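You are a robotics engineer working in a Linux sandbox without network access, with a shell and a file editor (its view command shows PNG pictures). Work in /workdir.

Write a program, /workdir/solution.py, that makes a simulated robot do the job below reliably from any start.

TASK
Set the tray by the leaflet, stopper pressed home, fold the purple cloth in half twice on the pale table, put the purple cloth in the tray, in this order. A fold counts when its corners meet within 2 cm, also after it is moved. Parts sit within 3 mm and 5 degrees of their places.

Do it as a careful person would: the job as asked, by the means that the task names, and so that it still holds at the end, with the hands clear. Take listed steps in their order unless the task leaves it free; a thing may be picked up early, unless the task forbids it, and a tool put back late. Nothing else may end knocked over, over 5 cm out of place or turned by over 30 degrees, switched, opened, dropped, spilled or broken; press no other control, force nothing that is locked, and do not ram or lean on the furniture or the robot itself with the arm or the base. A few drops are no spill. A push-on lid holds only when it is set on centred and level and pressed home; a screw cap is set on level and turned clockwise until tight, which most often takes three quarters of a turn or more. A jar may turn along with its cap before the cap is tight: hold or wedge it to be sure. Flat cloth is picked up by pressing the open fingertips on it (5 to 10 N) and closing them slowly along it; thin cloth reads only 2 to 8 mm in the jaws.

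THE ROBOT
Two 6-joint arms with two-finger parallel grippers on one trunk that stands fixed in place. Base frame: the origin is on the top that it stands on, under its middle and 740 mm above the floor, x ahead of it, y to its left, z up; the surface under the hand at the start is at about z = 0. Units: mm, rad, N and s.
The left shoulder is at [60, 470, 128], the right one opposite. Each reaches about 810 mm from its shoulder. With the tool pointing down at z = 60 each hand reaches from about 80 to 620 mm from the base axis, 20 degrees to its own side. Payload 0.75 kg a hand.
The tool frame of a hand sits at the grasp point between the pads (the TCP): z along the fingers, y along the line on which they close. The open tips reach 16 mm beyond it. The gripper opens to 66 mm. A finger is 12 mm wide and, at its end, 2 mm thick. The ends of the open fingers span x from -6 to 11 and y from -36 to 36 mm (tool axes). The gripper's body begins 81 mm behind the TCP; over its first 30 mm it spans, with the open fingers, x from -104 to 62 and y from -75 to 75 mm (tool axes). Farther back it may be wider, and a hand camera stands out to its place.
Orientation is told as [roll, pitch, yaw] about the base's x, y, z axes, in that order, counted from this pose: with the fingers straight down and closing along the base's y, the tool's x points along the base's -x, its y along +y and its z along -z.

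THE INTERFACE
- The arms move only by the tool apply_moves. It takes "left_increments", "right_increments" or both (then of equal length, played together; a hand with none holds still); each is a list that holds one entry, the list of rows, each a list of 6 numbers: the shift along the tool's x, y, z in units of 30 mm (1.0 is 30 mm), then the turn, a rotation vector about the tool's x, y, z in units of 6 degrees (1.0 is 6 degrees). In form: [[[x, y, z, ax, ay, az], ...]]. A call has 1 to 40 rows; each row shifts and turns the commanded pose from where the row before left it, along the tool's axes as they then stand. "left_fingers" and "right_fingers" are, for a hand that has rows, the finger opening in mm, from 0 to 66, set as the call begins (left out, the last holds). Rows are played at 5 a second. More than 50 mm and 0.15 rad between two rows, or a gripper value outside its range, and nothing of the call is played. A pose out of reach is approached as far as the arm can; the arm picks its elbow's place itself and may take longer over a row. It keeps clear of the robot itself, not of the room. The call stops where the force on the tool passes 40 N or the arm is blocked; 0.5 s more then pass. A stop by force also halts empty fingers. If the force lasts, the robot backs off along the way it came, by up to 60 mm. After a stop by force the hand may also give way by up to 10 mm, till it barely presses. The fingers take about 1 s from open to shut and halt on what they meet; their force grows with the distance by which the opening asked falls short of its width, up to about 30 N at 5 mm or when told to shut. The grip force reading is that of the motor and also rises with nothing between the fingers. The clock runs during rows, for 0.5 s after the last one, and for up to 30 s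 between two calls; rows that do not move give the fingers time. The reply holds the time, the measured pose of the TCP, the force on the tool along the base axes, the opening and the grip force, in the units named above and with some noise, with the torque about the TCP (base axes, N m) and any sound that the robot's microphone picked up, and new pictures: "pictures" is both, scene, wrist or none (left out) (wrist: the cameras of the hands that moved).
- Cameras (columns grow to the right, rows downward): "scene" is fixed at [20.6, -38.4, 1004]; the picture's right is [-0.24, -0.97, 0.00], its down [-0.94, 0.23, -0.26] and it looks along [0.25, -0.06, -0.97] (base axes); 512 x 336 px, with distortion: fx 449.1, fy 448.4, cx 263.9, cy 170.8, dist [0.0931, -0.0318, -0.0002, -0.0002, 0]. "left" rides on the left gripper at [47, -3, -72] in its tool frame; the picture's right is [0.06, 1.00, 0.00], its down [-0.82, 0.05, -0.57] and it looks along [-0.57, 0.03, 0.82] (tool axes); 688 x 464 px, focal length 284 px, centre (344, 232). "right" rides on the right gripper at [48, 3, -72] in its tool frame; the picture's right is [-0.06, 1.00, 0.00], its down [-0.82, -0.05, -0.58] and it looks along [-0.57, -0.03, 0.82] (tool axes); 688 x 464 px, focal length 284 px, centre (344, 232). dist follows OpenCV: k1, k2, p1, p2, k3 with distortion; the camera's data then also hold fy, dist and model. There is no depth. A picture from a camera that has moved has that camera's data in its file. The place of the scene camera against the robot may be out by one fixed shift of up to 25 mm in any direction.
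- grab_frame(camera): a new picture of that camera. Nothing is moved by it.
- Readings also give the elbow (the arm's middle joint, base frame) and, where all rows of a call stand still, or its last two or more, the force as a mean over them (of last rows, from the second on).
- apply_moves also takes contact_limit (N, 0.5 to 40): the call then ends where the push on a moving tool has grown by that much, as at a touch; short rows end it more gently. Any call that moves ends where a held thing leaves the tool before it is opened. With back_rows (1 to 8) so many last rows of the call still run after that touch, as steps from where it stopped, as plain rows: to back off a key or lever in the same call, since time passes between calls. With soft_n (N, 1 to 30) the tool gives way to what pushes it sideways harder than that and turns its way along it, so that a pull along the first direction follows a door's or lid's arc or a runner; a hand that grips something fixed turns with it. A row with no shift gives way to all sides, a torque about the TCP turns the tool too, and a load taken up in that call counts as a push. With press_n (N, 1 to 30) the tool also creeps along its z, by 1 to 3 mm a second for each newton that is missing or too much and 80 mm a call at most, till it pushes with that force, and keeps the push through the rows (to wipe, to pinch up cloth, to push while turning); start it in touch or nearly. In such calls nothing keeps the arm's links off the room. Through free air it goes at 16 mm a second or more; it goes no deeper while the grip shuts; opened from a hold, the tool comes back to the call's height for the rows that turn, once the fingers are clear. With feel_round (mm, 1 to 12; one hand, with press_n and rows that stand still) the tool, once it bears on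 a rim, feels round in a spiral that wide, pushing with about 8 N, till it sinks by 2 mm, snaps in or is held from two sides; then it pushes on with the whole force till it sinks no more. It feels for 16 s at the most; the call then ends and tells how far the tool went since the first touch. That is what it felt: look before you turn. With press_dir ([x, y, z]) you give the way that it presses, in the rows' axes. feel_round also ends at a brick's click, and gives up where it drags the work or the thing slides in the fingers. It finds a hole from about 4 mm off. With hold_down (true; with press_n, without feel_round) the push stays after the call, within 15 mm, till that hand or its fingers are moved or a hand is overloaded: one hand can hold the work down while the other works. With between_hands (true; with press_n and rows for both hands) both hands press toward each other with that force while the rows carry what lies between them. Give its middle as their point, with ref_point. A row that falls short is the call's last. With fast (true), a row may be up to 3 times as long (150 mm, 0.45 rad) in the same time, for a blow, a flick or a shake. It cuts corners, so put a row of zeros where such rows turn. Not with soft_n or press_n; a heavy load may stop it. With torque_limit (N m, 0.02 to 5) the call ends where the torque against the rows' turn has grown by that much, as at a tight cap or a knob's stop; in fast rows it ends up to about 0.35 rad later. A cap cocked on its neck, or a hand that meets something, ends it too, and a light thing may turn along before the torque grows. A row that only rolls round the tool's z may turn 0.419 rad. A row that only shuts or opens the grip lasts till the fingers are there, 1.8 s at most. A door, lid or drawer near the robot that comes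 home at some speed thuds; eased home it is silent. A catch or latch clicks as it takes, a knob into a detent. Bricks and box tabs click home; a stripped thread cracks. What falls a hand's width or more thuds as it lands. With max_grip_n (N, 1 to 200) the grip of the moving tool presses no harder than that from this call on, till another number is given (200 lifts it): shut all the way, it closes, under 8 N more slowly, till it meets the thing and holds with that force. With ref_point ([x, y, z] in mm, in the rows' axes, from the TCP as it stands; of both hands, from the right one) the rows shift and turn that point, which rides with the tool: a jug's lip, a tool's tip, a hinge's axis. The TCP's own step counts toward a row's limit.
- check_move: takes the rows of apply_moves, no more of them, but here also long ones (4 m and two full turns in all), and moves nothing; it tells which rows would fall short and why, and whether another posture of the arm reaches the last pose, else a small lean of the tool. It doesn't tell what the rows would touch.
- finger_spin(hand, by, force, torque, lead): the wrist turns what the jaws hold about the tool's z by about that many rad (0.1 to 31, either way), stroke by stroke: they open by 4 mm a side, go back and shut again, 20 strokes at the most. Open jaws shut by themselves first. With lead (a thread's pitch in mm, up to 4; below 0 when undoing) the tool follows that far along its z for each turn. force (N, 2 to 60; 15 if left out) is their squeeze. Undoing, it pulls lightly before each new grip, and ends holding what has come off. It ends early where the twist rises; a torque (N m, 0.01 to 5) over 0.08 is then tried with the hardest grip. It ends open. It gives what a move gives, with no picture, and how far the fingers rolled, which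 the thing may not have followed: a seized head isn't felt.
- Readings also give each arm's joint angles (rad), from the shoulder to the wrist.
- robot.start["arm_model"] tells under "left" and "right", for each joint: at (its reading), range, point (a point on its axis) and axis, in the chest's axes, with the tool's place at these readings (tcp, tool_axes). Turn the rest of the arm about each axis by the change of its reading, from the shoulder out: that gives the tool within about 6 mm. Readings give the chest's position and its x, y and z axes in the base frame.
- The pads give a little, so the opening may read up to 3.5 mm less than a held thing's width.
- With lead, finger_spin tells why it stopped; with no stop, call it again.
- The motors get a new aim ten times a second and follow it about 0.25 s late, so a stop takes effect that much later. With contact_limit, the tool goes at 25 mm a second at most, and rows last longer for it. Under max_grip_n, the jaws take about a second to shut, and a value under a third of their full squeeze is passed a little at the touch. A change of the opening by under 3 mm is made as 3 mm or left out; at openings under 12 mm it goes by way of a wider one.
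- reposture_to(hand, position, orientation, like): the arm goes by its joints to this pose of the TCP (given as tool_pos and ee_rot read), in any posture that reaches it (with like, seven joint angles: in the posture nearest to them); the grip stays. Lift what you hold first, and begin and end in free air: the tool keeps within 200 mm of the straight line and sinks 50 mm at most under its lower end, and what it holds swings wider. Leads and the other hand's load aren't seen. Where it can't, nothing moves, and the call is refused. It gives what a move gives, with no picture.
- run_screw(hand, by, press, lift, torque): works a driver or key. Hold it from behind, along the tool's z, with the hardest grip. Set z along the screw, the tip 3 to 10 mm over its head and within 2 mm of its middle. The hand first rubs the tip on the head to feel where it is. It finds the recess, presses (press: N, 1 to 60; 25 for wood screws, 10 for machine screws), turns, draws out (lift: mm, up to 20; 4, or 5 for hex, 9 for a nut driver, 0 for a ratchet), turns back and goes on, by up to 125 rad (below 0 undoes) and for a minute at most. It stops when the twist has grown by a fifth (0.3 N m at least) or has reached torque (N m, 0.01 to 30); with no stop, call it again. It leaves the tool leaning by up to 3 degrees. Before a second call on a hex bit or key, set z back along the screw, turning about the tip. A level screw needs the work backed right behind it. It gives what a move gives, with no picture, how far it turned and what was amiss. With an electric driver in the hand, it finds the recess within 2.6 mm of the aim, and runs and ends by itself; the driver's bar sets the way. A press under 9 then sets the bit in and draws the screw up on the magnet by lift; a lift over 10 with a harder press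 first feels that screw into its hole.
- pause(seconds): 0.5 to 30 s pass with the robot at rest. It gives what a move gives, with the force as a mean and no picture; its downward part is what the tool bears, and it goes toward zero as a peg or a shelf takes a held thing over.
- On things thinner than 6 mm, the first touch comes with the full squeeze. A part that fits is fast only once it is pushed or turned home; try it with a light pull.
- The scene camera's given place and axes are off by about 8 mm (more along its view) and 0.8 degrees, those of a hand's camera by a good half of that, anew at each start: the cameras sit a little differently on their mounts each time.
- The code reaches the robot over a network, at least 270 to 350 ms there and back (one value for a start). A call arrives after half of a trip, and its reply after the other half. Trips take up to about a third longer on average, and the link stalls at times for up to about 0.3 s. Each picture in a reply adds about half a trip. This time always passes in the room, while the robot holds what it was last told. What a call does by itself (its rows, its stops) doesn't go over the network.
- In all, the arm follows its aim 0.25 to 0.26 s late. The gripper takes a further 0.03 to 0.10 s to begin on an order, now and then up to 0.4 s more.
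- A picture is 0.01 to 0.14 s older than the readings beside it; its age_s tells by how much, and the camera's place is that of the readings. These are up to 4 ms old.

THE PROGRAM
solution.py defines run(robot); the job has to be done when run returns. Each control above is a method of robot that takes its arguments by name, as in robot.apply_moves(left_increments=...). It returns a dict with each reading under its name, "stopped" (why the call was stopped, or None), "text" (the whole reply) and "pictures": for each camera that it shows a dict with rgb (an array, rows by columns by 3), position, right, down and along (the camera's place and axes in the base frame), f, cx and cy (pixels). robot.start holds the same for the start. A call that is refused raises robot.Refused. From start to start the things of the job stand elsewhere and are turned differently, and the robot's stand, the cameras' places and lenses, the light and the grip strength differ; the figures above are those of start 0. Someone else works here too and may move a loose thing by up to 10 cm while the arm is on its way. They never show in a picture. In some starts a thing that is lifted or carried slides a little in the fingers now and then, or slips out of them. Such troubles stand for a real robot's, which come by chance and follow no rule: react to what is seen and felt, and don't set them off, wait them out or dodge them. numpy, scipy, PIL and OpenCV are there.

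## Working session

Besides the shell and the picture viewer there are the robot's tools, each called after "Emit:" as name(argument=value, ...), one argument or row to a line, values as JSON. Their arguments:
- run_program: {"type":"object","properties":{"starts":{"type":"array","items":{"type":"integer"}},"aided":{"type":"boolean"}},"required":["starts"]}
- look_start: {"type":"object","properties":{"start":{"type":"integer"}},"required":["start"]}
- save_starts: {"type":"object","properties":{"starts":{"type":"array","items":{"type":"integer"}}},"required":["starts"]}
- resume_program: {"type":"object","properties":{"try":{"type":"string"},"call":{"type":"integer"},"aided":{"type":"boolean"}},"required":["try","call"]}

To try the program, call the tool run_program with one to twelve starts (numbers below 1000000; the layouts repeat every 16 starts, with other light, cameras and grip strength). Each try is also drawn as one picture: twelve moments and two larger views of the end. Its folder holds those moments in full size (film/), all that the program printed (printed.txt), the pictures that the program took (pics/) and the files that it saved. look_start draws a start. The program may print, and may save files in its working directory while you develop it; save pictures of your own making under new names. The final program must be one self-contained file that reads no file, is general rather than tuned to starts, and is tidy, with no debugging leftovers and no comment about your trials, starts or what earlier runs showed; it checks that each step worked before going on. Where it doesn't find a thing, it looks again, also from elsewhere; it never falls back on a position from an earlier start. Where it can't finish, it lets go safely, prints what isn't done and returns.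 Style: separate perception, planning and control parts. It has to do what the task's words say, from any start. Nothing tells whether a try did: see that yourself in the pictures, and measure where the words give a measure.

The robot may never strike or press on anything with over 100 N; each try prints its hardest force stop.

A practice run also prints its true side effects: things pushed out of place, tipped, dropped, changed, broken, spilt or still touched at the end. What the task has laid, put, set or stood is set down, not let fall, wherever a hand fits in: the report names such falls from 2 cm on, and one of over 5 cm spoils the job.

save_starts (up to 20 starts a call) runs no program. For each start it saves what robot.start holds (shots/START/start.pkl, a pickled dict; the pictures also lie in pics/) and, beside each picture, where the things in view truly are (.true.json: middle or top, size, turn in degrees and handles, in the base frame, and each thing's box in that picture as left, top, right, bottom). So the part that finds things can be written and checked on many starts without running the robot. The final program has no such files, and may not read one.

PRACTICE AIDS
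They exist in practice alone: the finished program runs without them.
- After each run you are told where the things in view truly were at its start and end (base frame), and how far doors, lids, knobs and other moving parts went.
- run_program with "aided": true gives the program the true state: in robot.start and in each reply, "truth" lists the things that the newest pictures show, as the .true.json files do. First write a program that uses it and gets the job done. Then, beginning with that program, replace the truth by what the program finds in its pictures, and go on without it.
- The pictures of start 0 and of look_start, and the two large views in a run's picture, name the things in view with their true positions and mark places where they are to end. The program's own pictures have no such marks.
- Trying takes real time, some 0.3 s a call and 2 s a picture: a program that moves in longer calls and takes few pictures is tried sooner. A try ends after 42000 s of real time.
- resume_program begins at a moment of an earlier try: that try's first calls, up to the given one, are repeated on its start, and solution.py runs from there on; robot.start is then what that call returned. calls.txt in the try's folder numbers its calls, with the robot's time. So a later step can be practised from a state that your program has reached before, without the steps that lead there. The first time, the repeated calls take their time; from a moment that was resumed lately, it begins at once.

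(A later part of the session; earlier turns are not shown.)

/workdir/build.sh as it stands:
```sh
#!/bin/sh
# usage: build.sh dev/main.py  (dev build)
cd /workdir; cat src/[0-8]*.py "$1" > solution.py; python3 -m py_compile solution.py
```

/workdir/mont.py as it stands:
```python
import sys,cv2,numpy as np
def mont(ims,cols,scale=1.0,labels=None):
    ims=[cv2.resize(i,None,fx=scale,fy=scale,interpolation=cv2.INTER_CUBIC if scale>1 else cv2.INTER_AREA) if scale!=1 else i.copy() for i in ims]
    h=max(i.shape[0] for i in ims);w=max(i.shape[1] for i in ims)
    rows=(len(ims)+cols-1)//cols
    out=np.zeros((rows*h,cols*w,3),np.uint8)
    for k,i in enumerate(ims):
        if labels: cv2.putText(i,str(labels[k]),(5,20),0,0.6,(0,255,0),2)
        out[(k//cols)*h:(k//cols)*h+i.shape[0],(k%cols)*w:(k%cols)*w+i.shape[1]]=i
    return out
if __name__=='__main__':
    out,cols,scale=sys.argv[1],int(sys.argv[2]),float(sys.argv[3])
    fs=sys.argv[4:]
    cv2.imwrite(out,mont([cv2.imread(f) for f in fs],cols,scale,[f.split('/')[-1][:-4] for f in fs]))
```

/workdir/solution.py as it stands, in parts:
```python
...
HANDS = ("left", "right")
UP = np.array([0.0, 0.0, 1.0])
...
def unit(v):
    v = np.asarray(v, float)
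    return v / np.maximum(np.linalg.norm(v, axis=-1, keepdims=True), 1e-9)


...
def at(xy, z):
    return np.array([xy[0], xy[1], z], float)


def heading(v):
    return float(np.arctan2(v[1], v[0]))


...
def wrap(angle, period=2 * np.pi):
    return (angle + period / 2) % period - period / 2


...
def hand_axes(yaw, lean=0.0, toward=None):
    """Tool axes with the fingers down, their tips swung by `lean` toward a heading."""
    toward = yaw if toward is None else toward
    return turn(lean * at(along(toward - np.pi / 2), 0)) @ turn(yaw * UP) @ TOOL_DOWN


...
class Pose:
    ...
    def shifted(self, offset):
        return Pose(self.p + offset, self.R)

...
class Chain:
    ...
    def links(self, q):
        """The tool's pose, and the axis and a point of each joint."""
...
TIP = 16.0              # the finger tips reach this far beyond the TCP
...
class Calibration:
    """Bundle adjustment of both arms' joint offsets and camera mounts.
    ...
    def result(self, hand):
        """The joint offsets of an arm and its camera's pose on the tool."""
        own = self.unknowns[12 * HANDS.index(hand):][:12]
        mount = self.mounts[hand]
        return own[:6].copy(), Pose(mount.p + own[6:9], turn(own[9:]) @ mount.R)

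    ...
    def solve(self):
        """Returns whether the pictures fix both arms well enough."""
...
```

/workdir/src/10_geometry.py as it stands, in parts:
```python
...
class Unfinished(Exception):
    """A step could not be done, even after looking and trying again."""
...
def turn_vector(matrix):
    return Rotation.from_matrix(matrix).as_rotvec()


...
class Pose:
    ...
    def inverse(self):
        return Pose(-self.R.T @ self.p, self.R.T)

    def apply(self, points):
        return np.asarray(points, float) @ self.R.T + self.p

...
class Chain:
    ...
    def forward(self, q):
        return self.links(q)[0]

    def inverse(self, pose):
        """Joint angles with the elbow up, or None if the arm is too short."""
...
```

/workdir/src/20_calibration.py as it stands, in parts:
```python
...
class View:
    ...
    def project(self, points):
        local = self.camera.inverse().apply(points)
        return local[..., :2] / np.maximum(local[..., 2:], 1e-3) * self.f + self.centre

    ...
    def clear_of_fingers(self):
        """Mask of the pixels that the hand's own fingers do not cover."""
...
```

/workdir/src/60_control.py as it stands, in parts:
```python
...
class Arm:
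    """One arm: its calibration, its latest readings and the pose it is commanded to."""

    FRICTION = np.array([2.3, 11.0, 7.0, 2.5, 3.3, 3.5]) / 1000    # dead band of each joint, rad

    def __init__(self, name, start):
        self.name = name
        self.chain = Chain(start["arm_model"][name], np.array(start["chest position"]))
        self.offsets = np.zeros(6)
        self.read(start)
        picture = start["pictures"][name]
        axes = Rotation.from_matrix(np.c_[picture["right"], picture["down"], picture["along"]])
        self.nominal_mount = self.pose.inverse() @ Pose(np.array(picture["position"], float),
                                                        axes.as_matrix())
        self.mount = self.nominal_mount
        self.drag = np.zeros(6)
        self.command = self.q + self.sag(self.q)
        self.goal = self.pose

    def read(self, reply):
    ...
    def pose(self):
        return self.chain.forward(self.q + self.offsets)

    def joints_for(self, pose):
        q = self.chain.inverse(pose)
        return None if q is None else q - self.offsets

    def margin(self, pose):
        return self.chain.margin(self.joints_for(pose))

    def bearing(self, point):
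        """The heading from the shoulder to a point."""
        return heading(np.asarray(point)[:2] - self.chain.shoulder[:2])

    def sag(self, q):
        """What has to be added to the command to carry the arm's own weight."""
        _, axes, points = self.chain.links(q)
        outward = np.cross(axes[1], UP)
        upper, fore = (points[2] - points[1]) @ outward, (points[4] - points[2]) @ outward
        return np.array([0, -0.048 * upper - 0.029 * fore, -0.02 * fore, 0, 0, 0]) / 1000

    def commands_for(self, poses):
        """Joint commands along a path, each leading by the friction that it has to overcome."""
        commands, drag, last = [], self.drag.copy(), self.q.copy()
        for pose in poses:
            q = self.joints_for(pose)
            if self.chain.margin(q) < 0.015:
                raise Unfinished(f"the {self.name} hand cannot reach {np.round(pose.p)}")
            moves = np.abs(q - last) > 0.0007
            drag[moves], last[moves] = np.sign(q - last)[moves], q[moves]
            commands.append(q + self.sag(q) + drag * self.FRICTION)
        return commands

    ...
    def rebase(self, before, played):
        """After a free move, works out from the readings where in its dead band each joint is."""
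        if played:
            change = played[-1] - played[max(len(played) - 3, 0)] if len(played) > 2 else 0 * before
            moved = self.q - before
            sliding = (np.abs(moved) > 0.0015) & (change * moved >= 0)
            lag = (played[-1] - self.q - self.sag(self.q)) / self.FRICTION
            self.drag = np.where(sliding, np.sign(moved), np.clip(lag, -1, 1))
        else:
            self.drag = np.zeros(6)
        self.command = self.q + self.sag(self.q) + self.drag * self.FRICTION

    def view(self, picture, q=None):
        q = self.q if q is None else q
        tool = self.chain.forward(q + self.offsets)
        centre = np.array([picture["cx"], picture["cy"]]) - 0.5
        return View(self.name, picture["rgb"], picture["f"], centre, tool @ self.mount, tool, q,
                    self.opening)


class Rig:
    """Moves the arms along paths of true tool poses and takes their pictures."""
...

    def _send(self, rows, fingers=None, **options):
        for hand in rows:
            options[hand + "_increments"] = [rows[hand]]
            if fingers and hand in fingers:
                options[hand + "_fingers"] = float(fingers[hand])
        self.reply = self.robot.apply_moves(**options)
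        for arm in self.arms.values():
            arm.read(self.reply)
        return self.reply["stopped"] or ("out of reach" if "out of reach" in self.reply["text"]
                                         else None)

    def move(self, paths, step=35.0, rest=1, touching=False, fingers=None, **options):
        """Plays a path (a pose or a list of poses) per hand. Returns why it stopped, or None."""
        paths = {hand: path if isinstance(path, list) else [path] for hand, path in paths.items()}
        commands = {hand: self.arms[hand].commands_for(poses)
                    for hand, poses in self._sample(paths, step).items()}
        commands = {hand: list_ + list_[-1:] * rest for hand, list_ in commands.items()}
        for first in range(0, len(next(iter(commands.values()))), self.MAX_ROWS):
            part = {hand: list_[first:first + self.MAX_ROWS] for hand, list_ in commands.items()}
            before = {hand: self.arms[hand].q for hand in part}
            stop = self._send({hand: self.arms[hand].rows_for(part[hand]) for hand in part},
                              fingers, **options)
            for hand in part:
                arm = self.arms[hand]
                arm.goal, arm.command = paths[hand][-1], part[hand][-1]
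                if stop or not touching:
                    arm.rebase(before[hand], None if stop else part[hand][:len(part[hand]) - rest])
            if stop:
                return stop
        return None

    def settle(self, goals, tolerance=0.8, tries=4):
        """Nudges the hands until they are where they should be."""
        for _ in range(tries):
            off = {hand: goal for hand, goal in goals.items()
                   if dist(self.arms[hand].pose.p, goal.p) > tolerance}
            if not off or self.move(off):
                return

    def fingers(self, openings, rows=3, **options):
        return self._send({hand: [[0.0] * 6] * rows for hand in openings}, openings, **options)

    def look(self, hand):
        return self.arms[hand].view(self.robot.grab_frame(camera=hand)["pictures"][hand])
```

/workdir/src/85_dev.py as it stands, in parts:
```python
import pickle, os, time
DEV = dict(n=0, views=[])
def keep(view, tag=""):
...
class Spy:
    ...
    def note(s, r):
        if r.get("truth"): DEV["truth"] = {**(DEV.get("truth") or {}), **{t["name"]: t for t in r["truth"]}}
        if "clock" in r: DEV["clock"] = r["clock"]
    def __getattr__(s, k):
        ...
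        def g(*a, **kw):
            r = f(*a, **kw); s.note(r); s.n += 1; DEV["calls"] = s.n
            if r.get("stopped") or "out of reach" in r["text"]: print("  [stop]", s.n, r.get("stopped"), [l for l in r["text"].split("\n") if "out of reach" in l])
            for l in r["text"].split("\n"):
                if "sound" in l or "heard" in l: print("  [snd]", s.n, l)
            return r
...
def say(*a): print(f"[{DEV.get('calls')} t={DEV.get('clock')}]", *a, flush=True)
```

```bash
cd /workdir
python3 - <<'E'
s=open('src/60_control.py').read()
s=s.replace('''    FRICTION = np.array([2.3, 11.0, 7.0, 2.5, 3.3, 3.5]) / 1000    # dead band of each joint, rad

''','')
a=s.index("    def sag(self");b=s.index("    def commands_for")
s=s[:a]+'''    def lag(self, q):
        """How far the joints trail their command: by the arm's weight, and by friction."""
        _, axes, points = self.chain.links(q)
        outward = np.cross(axes[1], UP)
        upper, fore = (points[2] - points[1]) @ outward, (points[4] - points[2]) @ outward
        load = (2.2 * upper + 1.3 * fore) / 1000
        return (np.array([0, -22 * load, -0.02 * fore, 0, 0, 0]) / 1000,
                np.array([2.3, 8.7 + 11 * abs(load), 7.5, 2.5, 3.3, 3.5]) / 1000)

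    def command_for(self, q, drag):
        sag, friction = self.lag(q)
        return q + sag + drag * friction

'''+s[b:]
s=s.replace("self.command = self.q + self.sag(self.q)\n","self.command = self.command_for(self.q, self.drag)\n")
s=s.replace("commands.append(q + self.sag(q) + drag * self.FRICTION)","commands.append(self.command_for(q, drag))")
s=s.replace("            lag = (played[-1] - self.q - self.sag(self.q)) / self.FRICTION\n","            sag, friction = self.lag(self.q)\n            lag = (played[-1] - self.q - sag) / friction\n")
s=s.replace("self.command = self.q + self.sag(self.q) + self.drag * self.FRICTION","self.command = self.command_for(self.q, self.drag)")
s=s.replace('''        return self.chain.margin(self.joints_for(pose))
''','''        """How far a pose is from the arm's limits and from swinging the elbow back, in rad."""
        q = self.joints_for(pose)
        if q is None:
            return -1.0
        elbow = self.chain.links(q)[2][2] - self.chain.shoulder
        outside = elbow[1] * np.sign(self.chain.shoulder[1])
        return min(self.chain.margin(q), (70 - outside) / 300, (elbow[0] + 170) / 300)
''')
s=s.replace("            if self.chain.margin(q) < 0.015:","            if self.margin(pose) < 0.015:")
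open('src/60_control.py','w').write(s)
s=open('src/85_dev.py').read()
s=s.replace('''            r = f(*a, **kw); s.note(r);''','''            r = f(*a, **kw); s.note(r); DEV["log"].append((k, kw, {a_: b for a_, b in r.items() if a_ not in ("pictures", "text")}));''')
s=s.replace("views=[])","views=[], log=[])")
s+='''def dump(): pickle.dump(DEV["log"], open("log.pkl", "wb"))
def save_cal(rig, name): pickle.dump({h: (a.offsets, a.mount.p, a.mount.R, a.nominal_mount.p, a.nominal_mount.R) for h, a in rig.arms.items()}, open(name, "wb"))
def load_cal(rig, name):
    for h, (o, p, R, p0, R0) in pickle.load(open(name, "rb")).items(): rig.arms[h].offsets, rig.arms[h].mount = o, Pose(p, R)
def scene(rig, tag=""):
    DEV["n"] += 1
    cv2.imwrite(f"d{DEV['n']:03d}_{tag}_scene.png", rig.robot.grab_frame(camera="scene")["pictures"]["scene"]["rgb"][:, :, ::-1])
def corners(): return np.array(DEV["truth"]["purple cloth"]["own_corners"])
def cl(): t = DEV["truth"]["purple cloth"]; return f"corners {np.array(t['own_corners']).astype(int).tolist()} open {t['lies_open']} top {t['top_z']}"


'''
open('src/85_dev.py','w').write(s)
E
cat > dev/common.py <<'E'
SURVEY = [  # x, y toward own side, z, yaw toward own side, lean, lean heading
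    (270, 230, 230, 0.0, 0.0, 0), (240, 140, 190, -0.9, 0.25, -0.5), (340, 320, 170, -1.2, 0.2, -1.2),
    (300, 250, 150, 0.3, 0.25, 0.0), (330, 200, 240, -1.5, 0.0, 0), (220, 170, 250, -0.3, 0.3, 0.6), (340, 190, 150, 0.6, -0.15, 0.2), (250, 320, 240, -0.6, -0.2, -0.8)]
def calibrate(rig):
    views = []
    for x, y, z, yaw, lean, tw in SURVEY:
        g = {h: Pose(np.array([x, s * y - 30., z]), hand_axes(s * yaw, lean, s * tw)) for h, s in zip(HANDS, (1, -1))}
        rig.move(g, pictures="wrist")
        views += [keep(rig.arms[h].view(rig.reply["pictures"][h]), "survey") for h in HANDS]
    cal = Calibration(views, {h: a.chain for h, a in rig.arms.items()}, {h: a.nominal_mount for h, a in rig.arms.items()})
    print(cal.solve(), len(cal.points), len(cal.view_of))
    sc = np.array([57.3] * 6 + [1] * 3 + [57.3] * 3)
    with np.printoptions(precision=2): print(cal.unknowns[:24].reshape(2, 12) * sc)
    for h, a in rig.arms.items(): a.offsets, a.mount = cal.result(h)
    save_cal(rig, "cal.pkl")
def pinch(rig, h, xy, yaw, opening=35, z=60, press=5, lean=0, toward=0, slow=True):
    a = rig.arms[h]; R = hand_axes(yaw, lean, toward); off = -R @ [2.5, 0, TIP]
    rig.move({h: Pose(at(xy, z + 20) + off, R)}, fingers={h: opening})
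    rig.move({h: Pose(at(xy, z - 20) + off, R)}); rig.settle({h: a.goal}, 1.5, 1)
    rig.move({h: Pose(at(xy, -2.5) + off, R)}, step=10, rest=2, touching=True)
    say("down", a.pose.p - off, a.force)
    keep(rig.look(h), "down")
    if slow:
        rig.fingers({h: 0}, rows=6, max_grip_n=7)
        say("slow", a.pose.p - off, a.force, a.opening, a.grip)
    rig.fingers({h: 0}, rows=3, max_grip_n=200)
    say("shut", a.pose.p - off, a.force, a.opening, a.grip)
    keep(rig.look(h), "shut")
    return Pose(at(xy, 0) + off, R)
E
cat > dev/e2.py <<'E'
def run(robot):
    robot = Spy(robot); rig = Rig(robot); L, Rr = rig.arms["left"], rig.arms["right"]
    calibrate(rig)
    f = np.array(DEV["truth"]["teal flask"]["centre"]); R = hand_axes(-0.9)
    rig.move({"left": Pose(at(f, 130), R)}); keep(rig.look("left"), "flask")
    rig.move({"left": Pose(at(f, 45), R)}, step=20); rig.settle({"left": L.goal}); keep(rig.look("left"), "flask")
    rig.fingers({"left": 0}, rows=5); say(L.opening, L.grip); keep(rig.look("left"), "flask")
    rig.move({"left": [Pose(at(f, 120), R), Pose(at((480, 330), 120), R), Pose(at((480, 330), 44), R)]}); rig.fingers({"left": 66})
    rig.move({"left": [Pose(at((480, 330), 160), R), Pose(at((260, 120), 200), hand_axes(-0.3))]}); keep(rig.look("left"), "cloth")
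    say(cl()); c = corners(); k = c[:, 1].argmax(); mid = np.array(DEV["truth"]["purple cloth"]["centre"])
    inward = unit((mid - c[k])[:2])
    g = pinch(rig, "left", c[k][:2] + 20 * inward, wrap(heading(inward) + np.pi / 2, np.pi))
    t = time.time()
    rig.move({"left": g.shifted([0, 0, 100])}); keep(rig.look("left"), "lift"); say(L.opening, cl())
    rig.move({"left": Pose(np.array([280, 0, 430.]), hand_axes(g.yaw, 0.7, L.bearing((280, 0)))), "right": Pose(np.array([300, -260, 230.]), hand_axes(np.pi / 2, 0.7))}, rest=5)
    keep(rig.look("left"), "lift"); keep(rig.look("right"), "lift"); scene(rig); say(L.opening, cl(), time.time() - t)
    dump()
E
cat dev/common.py > src/86_common.py; ./build.sh dev/e2.py; python3 - <<'E'
import pickle
exec(open('/workdir/solution.py').read())
class R: start=pickle.load(open('/workdir/shots/3/start.pkl','rb'))
rig=Rig(R)
print([[round(float(rig.arms[h].margin(Pose(np.array([x, s * y - 30., z]), hand_axes(s * yaw, lean, s * tw)))),2) for h, s in zip(HANDS, (1, -1))] for x, y, z, yaw, lean, tw in SURVEY])
L=rig.arms['left']
for xy in [(280,0),(280,100),(200,0),(400,-50),(300,-150),(150,-150)]:
  print(xy,[(lean,max([z for z in range(0,700,10) if L.margin(Pose(at(xy,z),hand_axes(-.5,lean,L.bearing(xy))))>0.03],default=-1)) for lean in (0,.3,.5,.7,1,1.3)])
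print(rig.arms['right'].margin(Pose(np.array([300, -260, 230.]), hand_axes(np.pi / 2, 0.7))))
E
```

```text
[[0.34, 0.23], [0.44, 0.27], [0.25, 0.22], [0.31, 0.19], [0.49, 0.37], [0.48, 0.31], [0.56, 0.44], [0.24, 0.16]]
(280, 0) [(0, 230), (0.3, 320), (0.5, 380), (0.7, 430), (1, 510), (1.3, 580)]
(280, 100) [(0, 340), (0.3, 410), (0.5, 450), (0.7, 490), (1, 560), (1.3, 620)]
(200, 0) [(0, 270), (0.3, 350), (0.5, 400), (0.7, 450), (1, 520), (1.3, 590)]
(400, -50) [(0, -1), (0.3, 150), (0.5, 240), (0.7, 320), (1, 410), (1.3, 490)]
(300, -150) [(0, -1), (0.3, -1), (0.5, 150), (0.7, 250), (1, 360), (1.3, 440)]
(150, -150) [(0, -1), (0.3, 140), (0.5, 230), (0.7, 310), (1, 410), (1.3, 490)]
0.18767300761263034
```

```bash
cd /workdir; sed -i 's/0, 430\.\]), hand_axes(g.yaw, 0.7/0, 440.]), hand_axes(g.yaw, 0.85/' dev/e2.py; ./build.sh dev/e2.py; cat > last.sh <<'E'
#!/bin/sh
ls -dt /workdir/runs/*/ | head -1 | sed 's/\/$//'
E
chmod +x last.sh
```

```text
(no output)
```

Emit:
run_program(
  starts=[11],
  aided=true,
)

```text
start 11: the program crashed; ended at 69 s after 30 calls; force stops 0; side effects: compress cloth is still touched; picture: runs/005_start11/film.png
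truly, at the start (base frame, mm): compress tray middle [328.0, -339.0, 11.0], turned -98.0 degrees; teal flask middle [430.0, 79.0, 36.0], turned -140.0 degrees; dipping bowl middle [225.0, 319.0, 29.0], turned -139.0 degrees; cork stopper middle [318.0, 284.0, 21.0], turned -85.0 degrees; purple cloth middle [321.0, 78.0, 18.0], its own corners [[363.0, 110.0, 1.0], [337.0, -11.0, 1.0], [326.0, 122.0, 30.0], [320.0, 204.0, 3.0]], 24% lying open; pale table top [335.0, -10.0, 0.0], turned -90.0 degrees; tray top [334.0, -294.0, 8.0], turned -98.0 degrees; small board middle [308.0, 284.0, 10.0], turned -85.0 degrees; leaflet middle [611.0, -11.0, 133.0], turned -89.0 degrees; yellow t-shirt middle [323.0, 495.0, 35.0], its own corners (two of the hem, then the upper outer ends) [[262.0, 493.0, 2.0], [320.0, 498.0, 1.0], [357.0, 402.0, 1.0], [280.0, 566.0, 1.0]], the middle of its top edge [407.0, 481.0, 2.0], 19% lying open
truly, at the end (base frame, mm): compress tray middle [328.0, -339.0, 11.0], turned -98.0 degrees; dipping bowl middle [225.0, 319.0, 29.0], turned -139.0 degrees; cork stopper middle [318.0, 284.0, 21.0], turned -85.0 degrees; purple cloth middle [318.0, 82.0, 16.0], its own corners [[363.0, 110.0, 1.0], [337.0, -11.0, 1.0], [293.0, 141.0, 22.0], [316.0, 185.0, 9.0]], 25% lying open; tray top [334.0, -294.0, 8.0], turned -98.0 degrees; small board middle [308.0, 284.0, 10.0], turned -85.0 degrees; yellow t-shirt middle [323.0, 495.0, 35.0], its own corners (two of the hem, then the upper outer ends) [[262.0, 493.0, 2.0], [320.0, 498.0, 1.0], [357.0, 402.0, 1.0], [280.0, 566.0, 1.0]], the middle of its top edge [407.0, 481.0, 2.0], 19% lying open; leaflet middle [611.0, -11.0, 133.0], turned -89.0 degrees
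True 290 1085
[[-2.33 -0.16 -0.01  7.08 -1.75  0.36 -0.64 -2.46 -1.5  -0.45  0.31  0.  ]
 [ 1.1  -0.11  0.19 -3.98 -1.98  1.59 -0.17  1.81 -5.64  0.08  0.2   0.09]]
[17 t=45.7] 33.8 29.1
[22 t=55.6] corners [[363, 110, 1], [337, -11, 1], [326, 122, 30], [320, 204, 3]] open 0.24 top 57.0
[25 t=61.7] down [320.1 183.4   0.1] [ 0.3  0.1 10.5]
[27 t=66.3] slow [319.2 179.9   0.3] [-0.1 -1.9 13. ] 2.3 11.3
[28 t=67.8] shut [319.2 179.9   0.3] [-1.  -1.6 15. ] 2.3 11.4
Traceback (most recent call last):
  File "solution.py", line 639, in run
    rig.move({"left": g.shifted([0, 0, 100])}); keep(rig.look("left"), "lift"); say(L.opening, cl())
    ~~~~~~~~^^^^^^^^^^^^^^^^^^^^^^^^^^^^^^^^^^
  File "solution.py", line 531, in move
    stop = self._send({hand: self.arms[hand].rows_for(part[hand]) for hand in part},
  File "solution.py", line 516, in _send
    self.reply = self.robot.apply_moves(**options)
                 ~~~~~~~~~~~~~~~~~~~~~~^^^^^^^^^^^
  File "solution.py", line 576, in g
    r = f(*a, **kw); s.note(r); DEV["log"].append((k, kw, {a_: b for a_, b in r.items() if a_ not in ("pictures", "text")})); s.n += 1; DEV["calls"] = s.n
Refused: row 1 steps farther than a row can; nothing moved
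```

```bash
cd /workdir; python3 - <<'E'
s=open('src/60_control.py').read()
s=s.replace('''        commands = {hand: list_ + list_[-1:] * rest for hand, list_ in commands.items()}
''','''        commands = {hand: list_ + list_[-1:] * rest
                    for hand, list_ in self._within_row_limits(commands).items()}
''')
s=s.replace('''    def _send(self''','''    def _within_row_limits(self, commands):
        """Splits the rows that the allowance for friction has made too long."""
        result = {hand: [self.arms[hand].command] for hand in commands}
        for row in zip(*commands.values()):
            parts = 1
            for hand, command in zip(commands, row):
                chain = self.arms[hand].chain
                step = chain.forward(result[hand][-1]).inverse() @ chain.forward(command)
                size = max(np.linalg.norm(step.p) / 48, np.linalg.norm(turn_vector(step.R)) / 0.145)
                parts = max(parts, int(np.ceil(size)))
            for hand, command in zip(commands, row):
                result[hand] += list(np.linspace(result[hand][-1], command, parts + 1)[1:])
        return {hand: list_[1:] for hand, list_ in result.items()}

    def _send(self''')
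open('src/60_control.py','w').write(s)
E
R=$(./last.sh); python3 mont.py v/a.png 3 0.95 $R/d01[7-9]*.png $R/d02*.png
```

```text
(no output)
```

View /workdir/v/a.png

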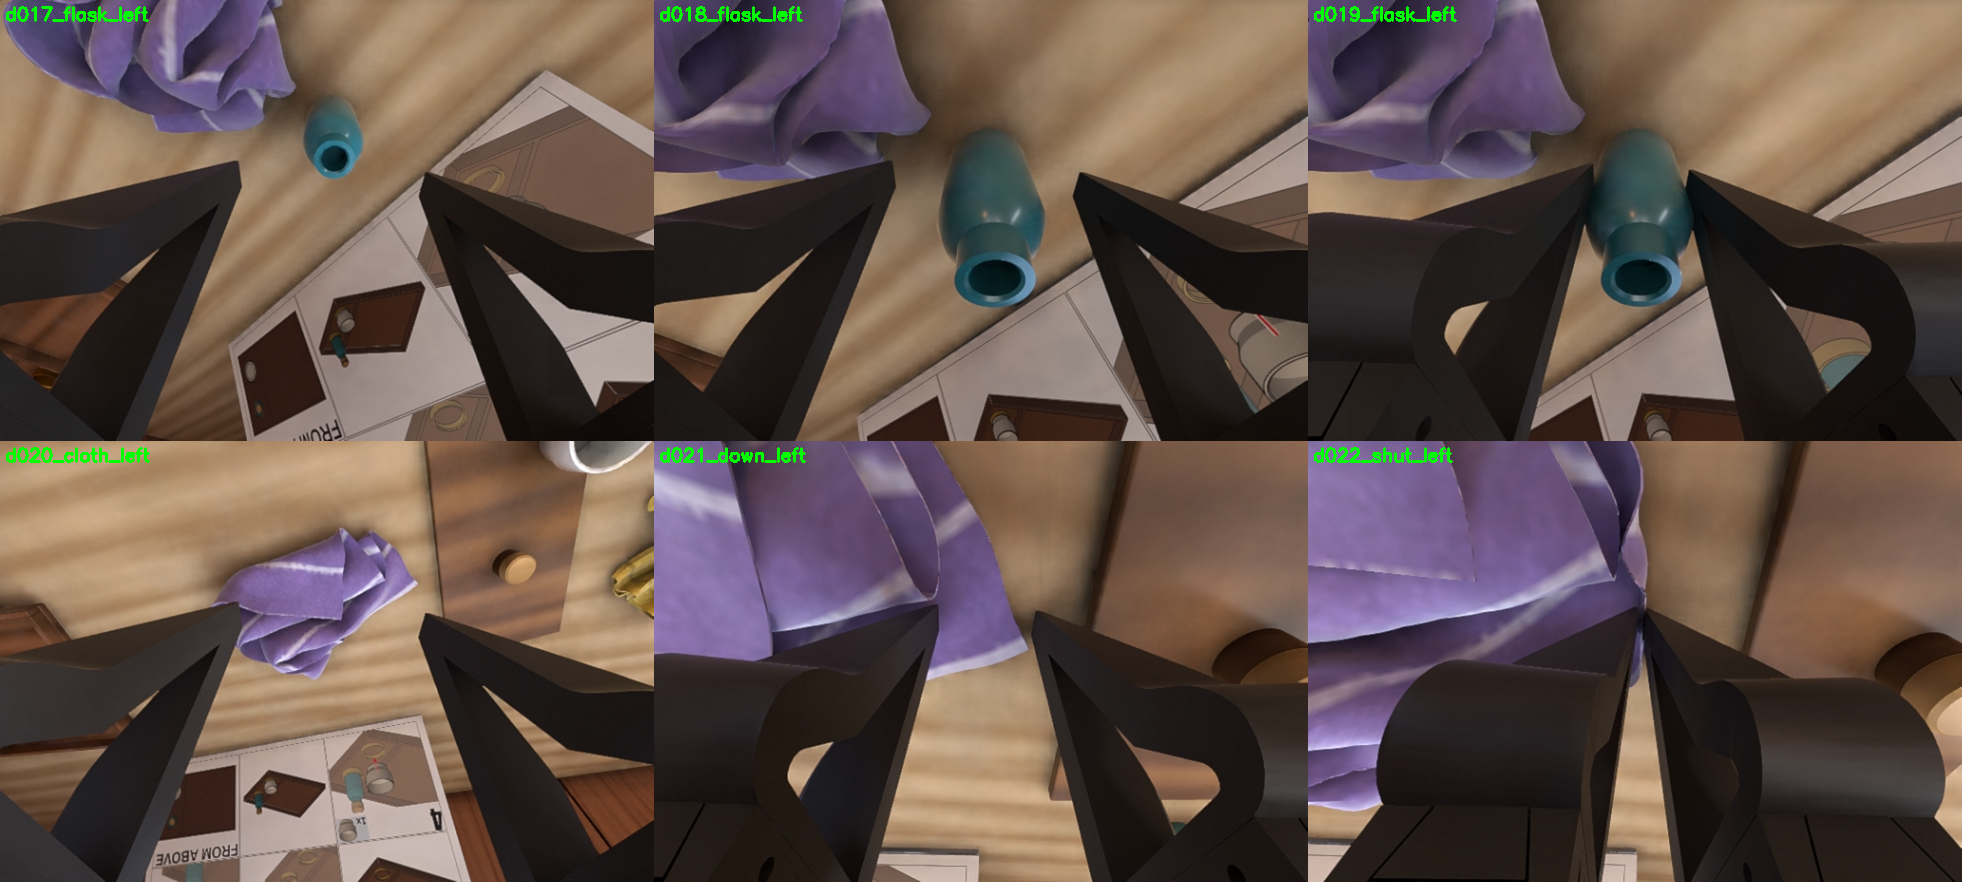

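```bash
cd /workdir; cat >> src/85_dev.py <<'E'
def resumed(robot, cal):
    real = robot.start
    robot.start = pickle.load(open("/workdir/shots/0/start.pkl", "rb"))
    rig = Rig(robot); load_cal(rig, f"/workdir/runs/{cal}/cal.pkl")
    rig.reply = real if "left_tool_pos" in real else robot.pause(seconds=0.5)
    for a in rig.arms.values(): a.read(rig.reply); a.rebase(None, None); a.goal = a.pose
    return rig
E
cat > dev/e3.py <<'E'
def run(robot):
    robot = Spy(robot); rig = resumed(robot, "005_start11"); L, Rr = rig.arms["left"], rig.arms["right"]
    g = L.pose
    t = time.time()
    rig.move({"left": g.shifted([0, 0, 100])}, fingers={"left": 0}); keep(rig.look("left"), "lift"); say(L.opening, L.grip, cl())
    rig.move({"left": Pose(np.array([280, 30, 440.]), hand_axes(g.yaw, 0.85, L.bearing((280, 0)))), "right": Pose(np.array([300, -230, 230.]), hand_axes(np.pi / 2, 0.7))}, rest=5)
    keep(rig.look("left"), "lift"); keep(rig.look("right"), "lift"); scene(rig); say(L.opening, cl(), time.time() - t)
    # lay down by dragging
    R = hand_axes(g.yaw, 0.85, L.bearing((280, 0)))
    rig.move({"right": Pose(np.array([300, -330, 230.]), hand_axes(0))})
    rig.move({"left": [Pose(np.array([260, -130, 400.]), hand_axes(g.yaw, 1.0, L.bearing((280, 0)))), Pose(np.array([260, -130, 340.]), R), Pose(np.array([260, 0, 170.]), hand_axes(g.yaw, 0.3, L.bearing((280, 0)))), Pose(np.array([260, 180, 25.]), hand_axes(g.yaw))]}, step=25)
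    scene(rig); say(L.opening, cl(), time.time() - t)
    rig.fingers({"left": 40})
    rig.move({"left": [L.pose.shifted([0, 0, 100]), Pose(np.array([280, 30, 250.]), hand_axes(0, -0.25))]}, fingers={"left": 66}); keep(rig.look("left"), "laid"); scene(rig); say(cl())
    dump()
E
./build.sh dev/e3.py
```

```text
(no output)
```

Emit:
resume_program(
  try="runs/005_start11",
  call=28,
  aided=true,
)

```text
start 11: the program crashed; ended at 91 s after 10 calls; force stops 0; side effects: none; picture: runs/006_start11/film.png
truly, at the start (base frame, mm): compress tray middle [328.0, -339.0, 11.0], turned -98.0 degrees; teal flask middle [430.0, 79.0, 36.0], turned -140.0 degrees; dipping bowl middle [225.0, 319.0, 29.0], turned -139.0 degrees; cork stopper middle [318.0, 284.0, 21.0], turned -85.0 degrees; purple cloth middle [321.0, 78.0, 18.0], its own corners [[363.0, 110.0, 1.0], [337.0, -11.0, 1.0], [326.0, 122.0, 30.0], [320.0, 204.0, 3.0]], 24% lying open; pale table top [335.0, -10.0, 0.0], turned -90.0 degrees; tray top [334.0, -294.0, 8.0], turned -98.0 degrees; small board middle [308.0, 284.0, 10.0], turned -85.0 degrees; leaflet middle [611.0, -11.0, 133.0], turned -89.0 degrees; yellow t-shirt middle [323.0, 495.0, 35.0], its own corners (two of the hem, then the upper outer ends) [[262.0, 493.0, 2.0], [320.0, 498.0, 1.0], [357.0, 402.0, 1.0], [280.0, 566.0, 1.0]], the middle of its top edge [407.0, 481.0, 2.0], 19% lying open
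truly, at the end (base frame, mm): compress tray middle [328.0, -339.0, 11.0], turned -98.0 degrees; dipping bowl middle [225.0, 319.0, 29.0], turned -139.0 degrees; cork stopper middle [318.0, 284.0, 21.0], turned -85.0 degrees; purple cloth middle [264.0, 16.0, 11.0], its own corners [[237.0, 16.0, 1.0], [286.0, -173.0, 1.0], [198.0, 78.0, 1.0], [249.0, 200.0, 7.0]], 52% lying open; pale table top [335.0, -10.0, 0.0], turned -90.0 degrees; tray top [334.0, -294.0, 8.0], turned -98.0 degrees; small board middle [308.0, 284.0, 10.0], turned -85.0 degrees; yellow t-shirt middle [323.0, 495.0, 35.0], its own corners (two of the hem, then the upper outer ends) [[262.0, 493.0, 2.0], [320.0, 498.0, 1.0], [357.0, 402.0, 1.0], [280.0, 566.0, 1.0]], the middle of its top edge [407.0, 481.0, 2.0], 19% lying open; leaflet middle [611.0, -11.0, 133.0], turned -89.0 degrees
[2 t=69.4] 1.9 11.1 corners [[365, 110, 1], [337, -11, 1], [248, 127, 26], [315, 188, 97]] open 0.29 top 99.0
[6 t=75.3] 1.9 corners [[244, 57, 188], [320, -35, 72], [211, 103, 180], [277, 31, 435]] open 0.17 top 443.0 22.574426412582397
[9 t=88.8] 1.9 corners [[237, 18, 1], [286, -172, 1], [198, 78, 1], [256, 186, 18]] open 0.52 top 43.0 49.13213109970093
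Traceback (most recent call last):
  File "solution.py", line 661, in run
    rig.move({"left": [L.pose.shifted([0, 0, 100]), Pose(np.array([280, 30, 250.]), hand_axes(0, -0.25))]}, fingers={"left": 66}); keep(rig.look("left"), "laid"); scene(rig); say(cl())
    ~~~~~~~~^^^^^^^^^^^^^^^^^^^^^^^^^^^^^^^^^^^^^^^^^^^^^^^^^^^^^^^^^^^^^^^^^^^^^^^^^^^^^^^^^^^^^^^^^^^^^^^^^^^^^^^^^^^^^^^^^^^^^
  File "solution.py", line 539, in move
    commands = {hand: self.arms[hand].commands_for(poses)
                      ~~~~~~~~~~~~~~~~~~~~~~~~~~~~^^^^^^^
  File "solution.py", line 439, in commands_for
    raise Unfinished(f"the {self.name} hand cannot reach {np.round(pose.p)}")
<run_path>.Unfinished: the left hand cannot reach [280.  30. 250.]
```

```bash
cd /workdir; R=$(./last.sh); python3 mont.py v/a.png 3 0.95 $R/d0*.png
```

```text
(no output)
```

View /workdir/v/a.png

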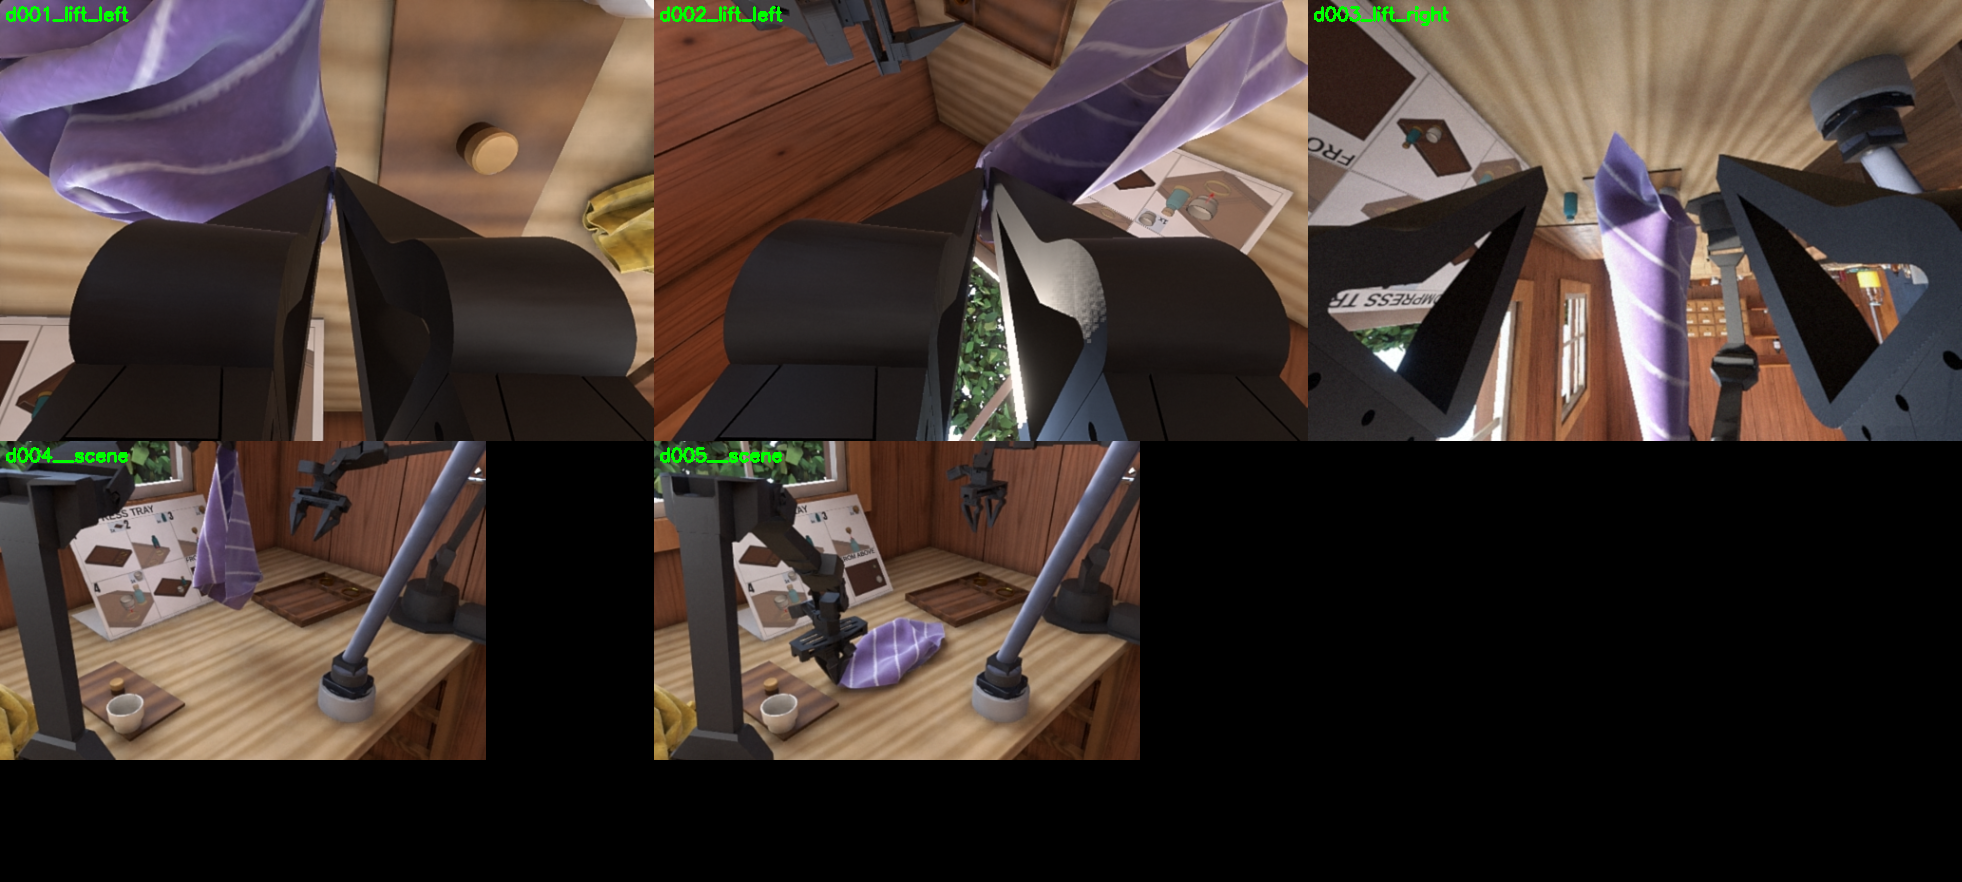

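```bash
cd /workdir
cat >> src/86_common.py <<'E'
def topview(views, z=2.0, box=(40, 540, -330, 330)):
    xs, ys = np.arange(box[1], box[0], -1.0), np.arange(box[3], box[2], -1.0)
    P = np.stack([*np.meshgrid(xs, ys, indexing="ij"), np.full((len(xs), len(ys)), z)], -1)
    out = np.zeros(P.shape, np.uint8); best = np.zeros(P.shape[:2])
    for v in views:
        uv = v.project(P).astype(np.float32)
        im = cv2.remap(v.rgb, uv[..., 0], uv[..., 1], cv2.INTER_LINEAR)
        ok = cv2.remap(v.clear_of_fingers().astype(np.uint8), uv[..., 0], uv[..., 1], cv2.INTER_NEAREST) > 0
        w = ok * (v.camera.p[2] / np.linalg.norm(P - v.camera.p, axis=-1))
        out[w > best] = im[w > best]; best = np.maximum(best, w)
    out = out[:, :, ::-1].copy()
    if DEV.get("truth"):
        for k, c in enumerate(corners()): cv2.putText(out, str(k), (int(box[3] - c[1]) - 4, int(box[1] - c[0]) + 4), 0, .45, (0, 255, 0), 1)
    for x in range(100, 600, 100): cv2.putText(out, str(x), (0, box[1] - x + 4), 0, .35, (0, 255, 255), 1)
    for y in range(-300, 400, 100): cv2.putText(out, str(y), (box[3] - y - 12, 10), 0, .35, (0, 255, 255), 1)
    DEV["n"] += 1; cv2.imwrite(f"d{DEV['n']:03d}_top.png", out)
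def tips(xy, z, R): return Pose(at(xy, z) - R @ [2.5, 0, TIP], R)
def tipof(a): return a.pose.apply([2.5, 0, TIP])
def reach(a, xy, z, yaw):
    for lean in np.arange(0, 1.4, 0.05):
        p = tips(xy, z, hand_axes(yaw, lean, a.bearing(xy)))
        if a.margin(p) > 0.1: return p
    raise Unfinished("reach %s %s" % (xy, z))
E
cat > dev/e4.py <<'E'
def run(robot):
    robot = Spy(robot); rig = resumed(robot, "005_start11"); L, Rr = rig.arms["left"], rig.arms["right"]
    vs = []
    for p, yaw, lean in (((290, -190, 230), np.pi / 2, 0), ((170, -100, 230), 0.3, 0)):
        rig.move({"right": Pose(np.array(p, float), hand_axes(yaw, lean))}); vs.append(keep(rig.look("right")))
    topview(vs); say(cl())
E
./build.sh dev/e4.py
```

```text
(no output)
```

Emit:
resume_program(
  try="runs/006_start11",
  call=37,
  aided=true,
)

```text
start 11: the program ran to its end; ended at 98 s after 4 calls; force stops 0; side effects: compress cloth is still touched; picture: runs/007_start11/film.png
truly, at the start (base frame, mm): compress tray middle [328.0, -339.0, 11.0], turned -98.0 degrees; teal flask middle [430.0, 79.0, 36.0], turned -140.0 degrees; dipping bowl middle [225.0, 319.0, 29.0], turned -139.0 degrees; cork stopper middle [318.0, 284.0, 21.0], turned -85.0 degrees; purple cloth middle [321.0, 78.0, 18.0], its own corners [[363.0, 110.0, 1.0], [337.0, -11.0, 1.0], [326.0, 122.0, 30.0], [320.0, 204.0, 3.0]], 24% lying open; pale table top [335.0, -10.0, 0.0], turned -90.0 degrees; tray top [334.0, -294.0, 8.0], turned -98.0 degrees; small board middle [308.0, 284.0, 10.0], turned -85.0 degrees; leaflet middle [611.0, -11.0, 133.0], turned -89.0 degrees; yellow t-shirt middle [323.0, 495.0, 35.0], its own corners (two of the hem, then the upper outer ends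) [[262.0, 493.0, 2.0], [320.0, 498.0, 1.0], [357.0, 402.0, 1.0], [280.0, 566.0, 1.0]], the middle of its top edge [407.0, 481.0, 2.0], 19% lying open
truly, at the end (base frame, mm): compress tray middle [328.0, -339.0, 11.0], turned -98.0 degrees; dipping bowl middle [225.0, 319.0, 29.0], turned -139.0 degrees; cork stopper middle [318.0, 284.0, 21.0], turned -85.0 degrees; purple cloth middle [265.0, 18.0, 12.0], its own corners [[237.0, 18.0, 1.0], [286.0, -172.0, 1.0], [198.0, 78.0, 1.0], [256.0, 186.0, 18.0]], 52% lying open; pale table top [335.0, -10.0, 0.0], turned -90.0 degrees; tray top [334.0, -294.0, 8.0], turned -98.0 degrees; small board middle [308.0, 284.0, 10.0], turned -85.0 degrees; yellow t-shirt middle [323.0, 495.0, 35.0], its own corners (two of the hem, then the upper outer ends) [[262.0, 493.0, 2.0], [320.0, 498.0, 1.0], [357.0, 402.0, 1.0], [280.0, 566.0, 1.0]], the middle of its top edge [407.0, 481.0, 2.0], 19% lying open; leaflet middle [611.0, -11.0, 133.0], turned -89.0 degrees
[4 t=96.8] corners [[237, 18, 1], [286, -172, 1], [198, 78, 1], [256, 186, 18]] open 0.52 top 42.0
```

```bash
cd /workdir; tail -12 runs/006_start11/calls.txt; R=$(./last.sh); python3 mont.py v/a.png 3 0.95 $R/d0*.png
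```

```text
27 66.3 s apply_moves
28 67.8 s apply_moves
29 69.4 s apply_moves
30 69.8 s grab_frame
31 75.3 s apply_moves
32 75.6 s grab_frame
33 76.2 s grab_frame
34 76.7 s grab_frame
35 81.9 s apply_moves
36 88.8 s apply_moves
37 89.2 s grab_frame
38 91.2 s apply_moves
```

View /workdir/v/a.png

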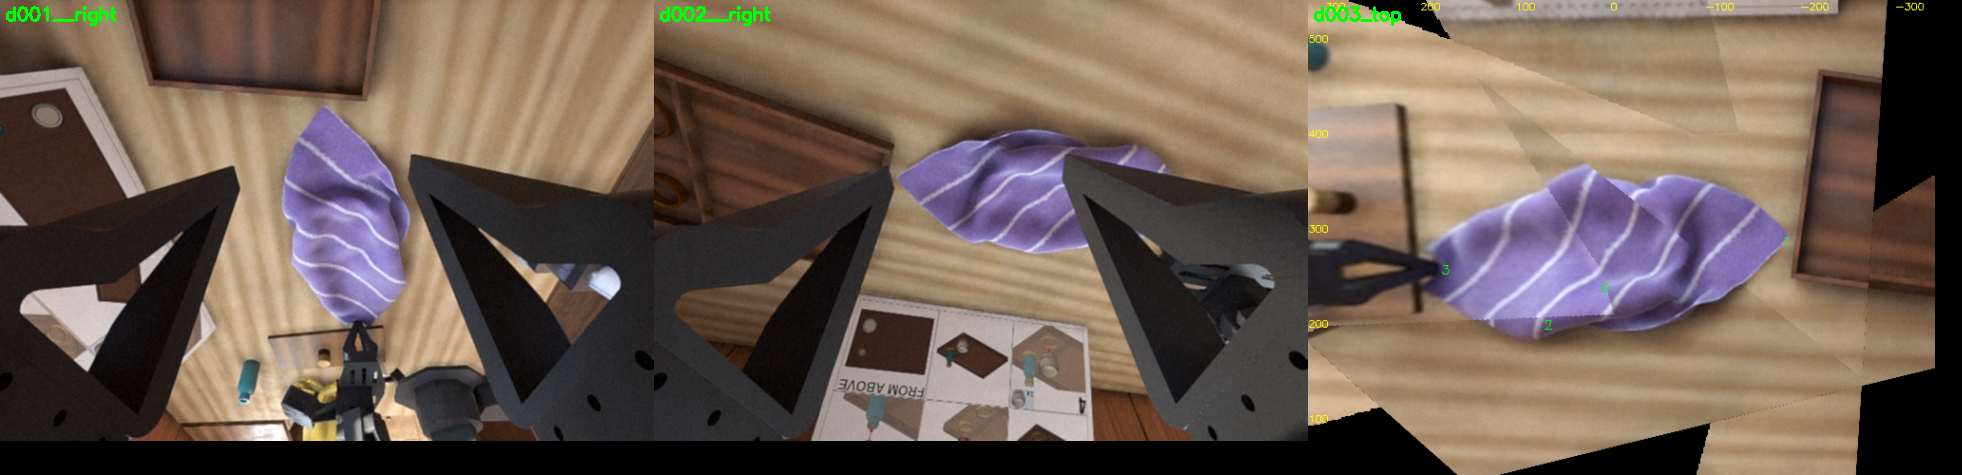

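```bash
cd /workdir; python3 - <<'E'
s=open('src/86_common.py').read()
a=s.index("def pinch");b=s.index("def topview")
s=s[:a]+'''def pinch(rig, spec, opening=35, z=60, depth=-2.5, slow=False, pics=False):
    """spec: hand -> (xy, yaw)"""
    P = lambda zz: {h: tips(xy, zz, reach(rig.arms[h], xy, 60, yaw).R) for h, (xy, yaw) in spec.items()}
    rig.move(P(z + 20), fingers={h: opening for h in spec})
    rig.move(P(25)); rig.settle(P(25), 1.5, 1)
    rig.move(P(depth), step=10, rest=2, touching=True)
    say("down", [(tipof(rig.arms[h]), rig.arms[h].force) for h in spec])
    if pics: [keep(rig.look(h), "down") for h in spec]
    rig.fingers({h: 0 for h in spec}, rows=5, max_grip_n=7 if slow else 200)
    say("shut", [(tipof(rig.arms[h]), rig.arms[h].opening, rig.arms[h].grip) for h in spec])
    if pics: [keep(rig.look(h), "shut") for h in spec]
def let_go(rig, hands, opening=30, up=70):
    rig.fingers({h: opening for h in hands})
    rig.move({h: rig.arms[h].pose.shifted([0, 0, up]) for h in hands})
def look_down(rig, hands=HANDS, at_x=170):
    vs = []
    for h in hands:
        s = 1 if h == "left" else -1
        rig.move({h: Pose(np.array([at_x + 30, 60. * s, 270]), hand_axes(-0.2 * s))}, fingers={h: 66}, rest=3); vs.append(keep(rig.look(h)))
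        rig.move({h: Pose(np.array([260, 230. * s, 230]), hand_axes(-1.2 * s))}); vs.append(keep(rig.look(h)))
    topview(vs); say(cl())
'''+s[b:]
open('src/86_common.py','w').write(s)
E
cat > dev/e4.py <<'E'
def run(robot):
    robot = Spy(robot); rig = resumed(robot, "005_start11"); L, Rr = rig.arms["left"], rig.arms["right"]
    pinch(rig, {"right": ((232, -104), 0.8)}, pics=True)
    yl = L.pose.yaw
    def both(x, z, w=150, yr=0.8): return {"left": reach(L, (x, w), z, yl), "right": reach(Rr, (x, -w), z, yr)}
    def path(ps): return {h: [p[h] for p in ps] for h in HANDS}
    rig.move(path([both(230, 100, 140), both(200, 290)]), rest=6); say(cl(), L.opening, Rr.opening); scene(rig); keep(rig.look("left")); keep(rig.look("right"))
    rig.move(path([both(170, 235), both(250, 140), both(380, 20)]), step=22); say(cl()); scene(rig)
    let_go(rig, ["right"]); look_down(rig, ["right"])
E
./build.sh dev/e4.py
```

```text
(no output)
```

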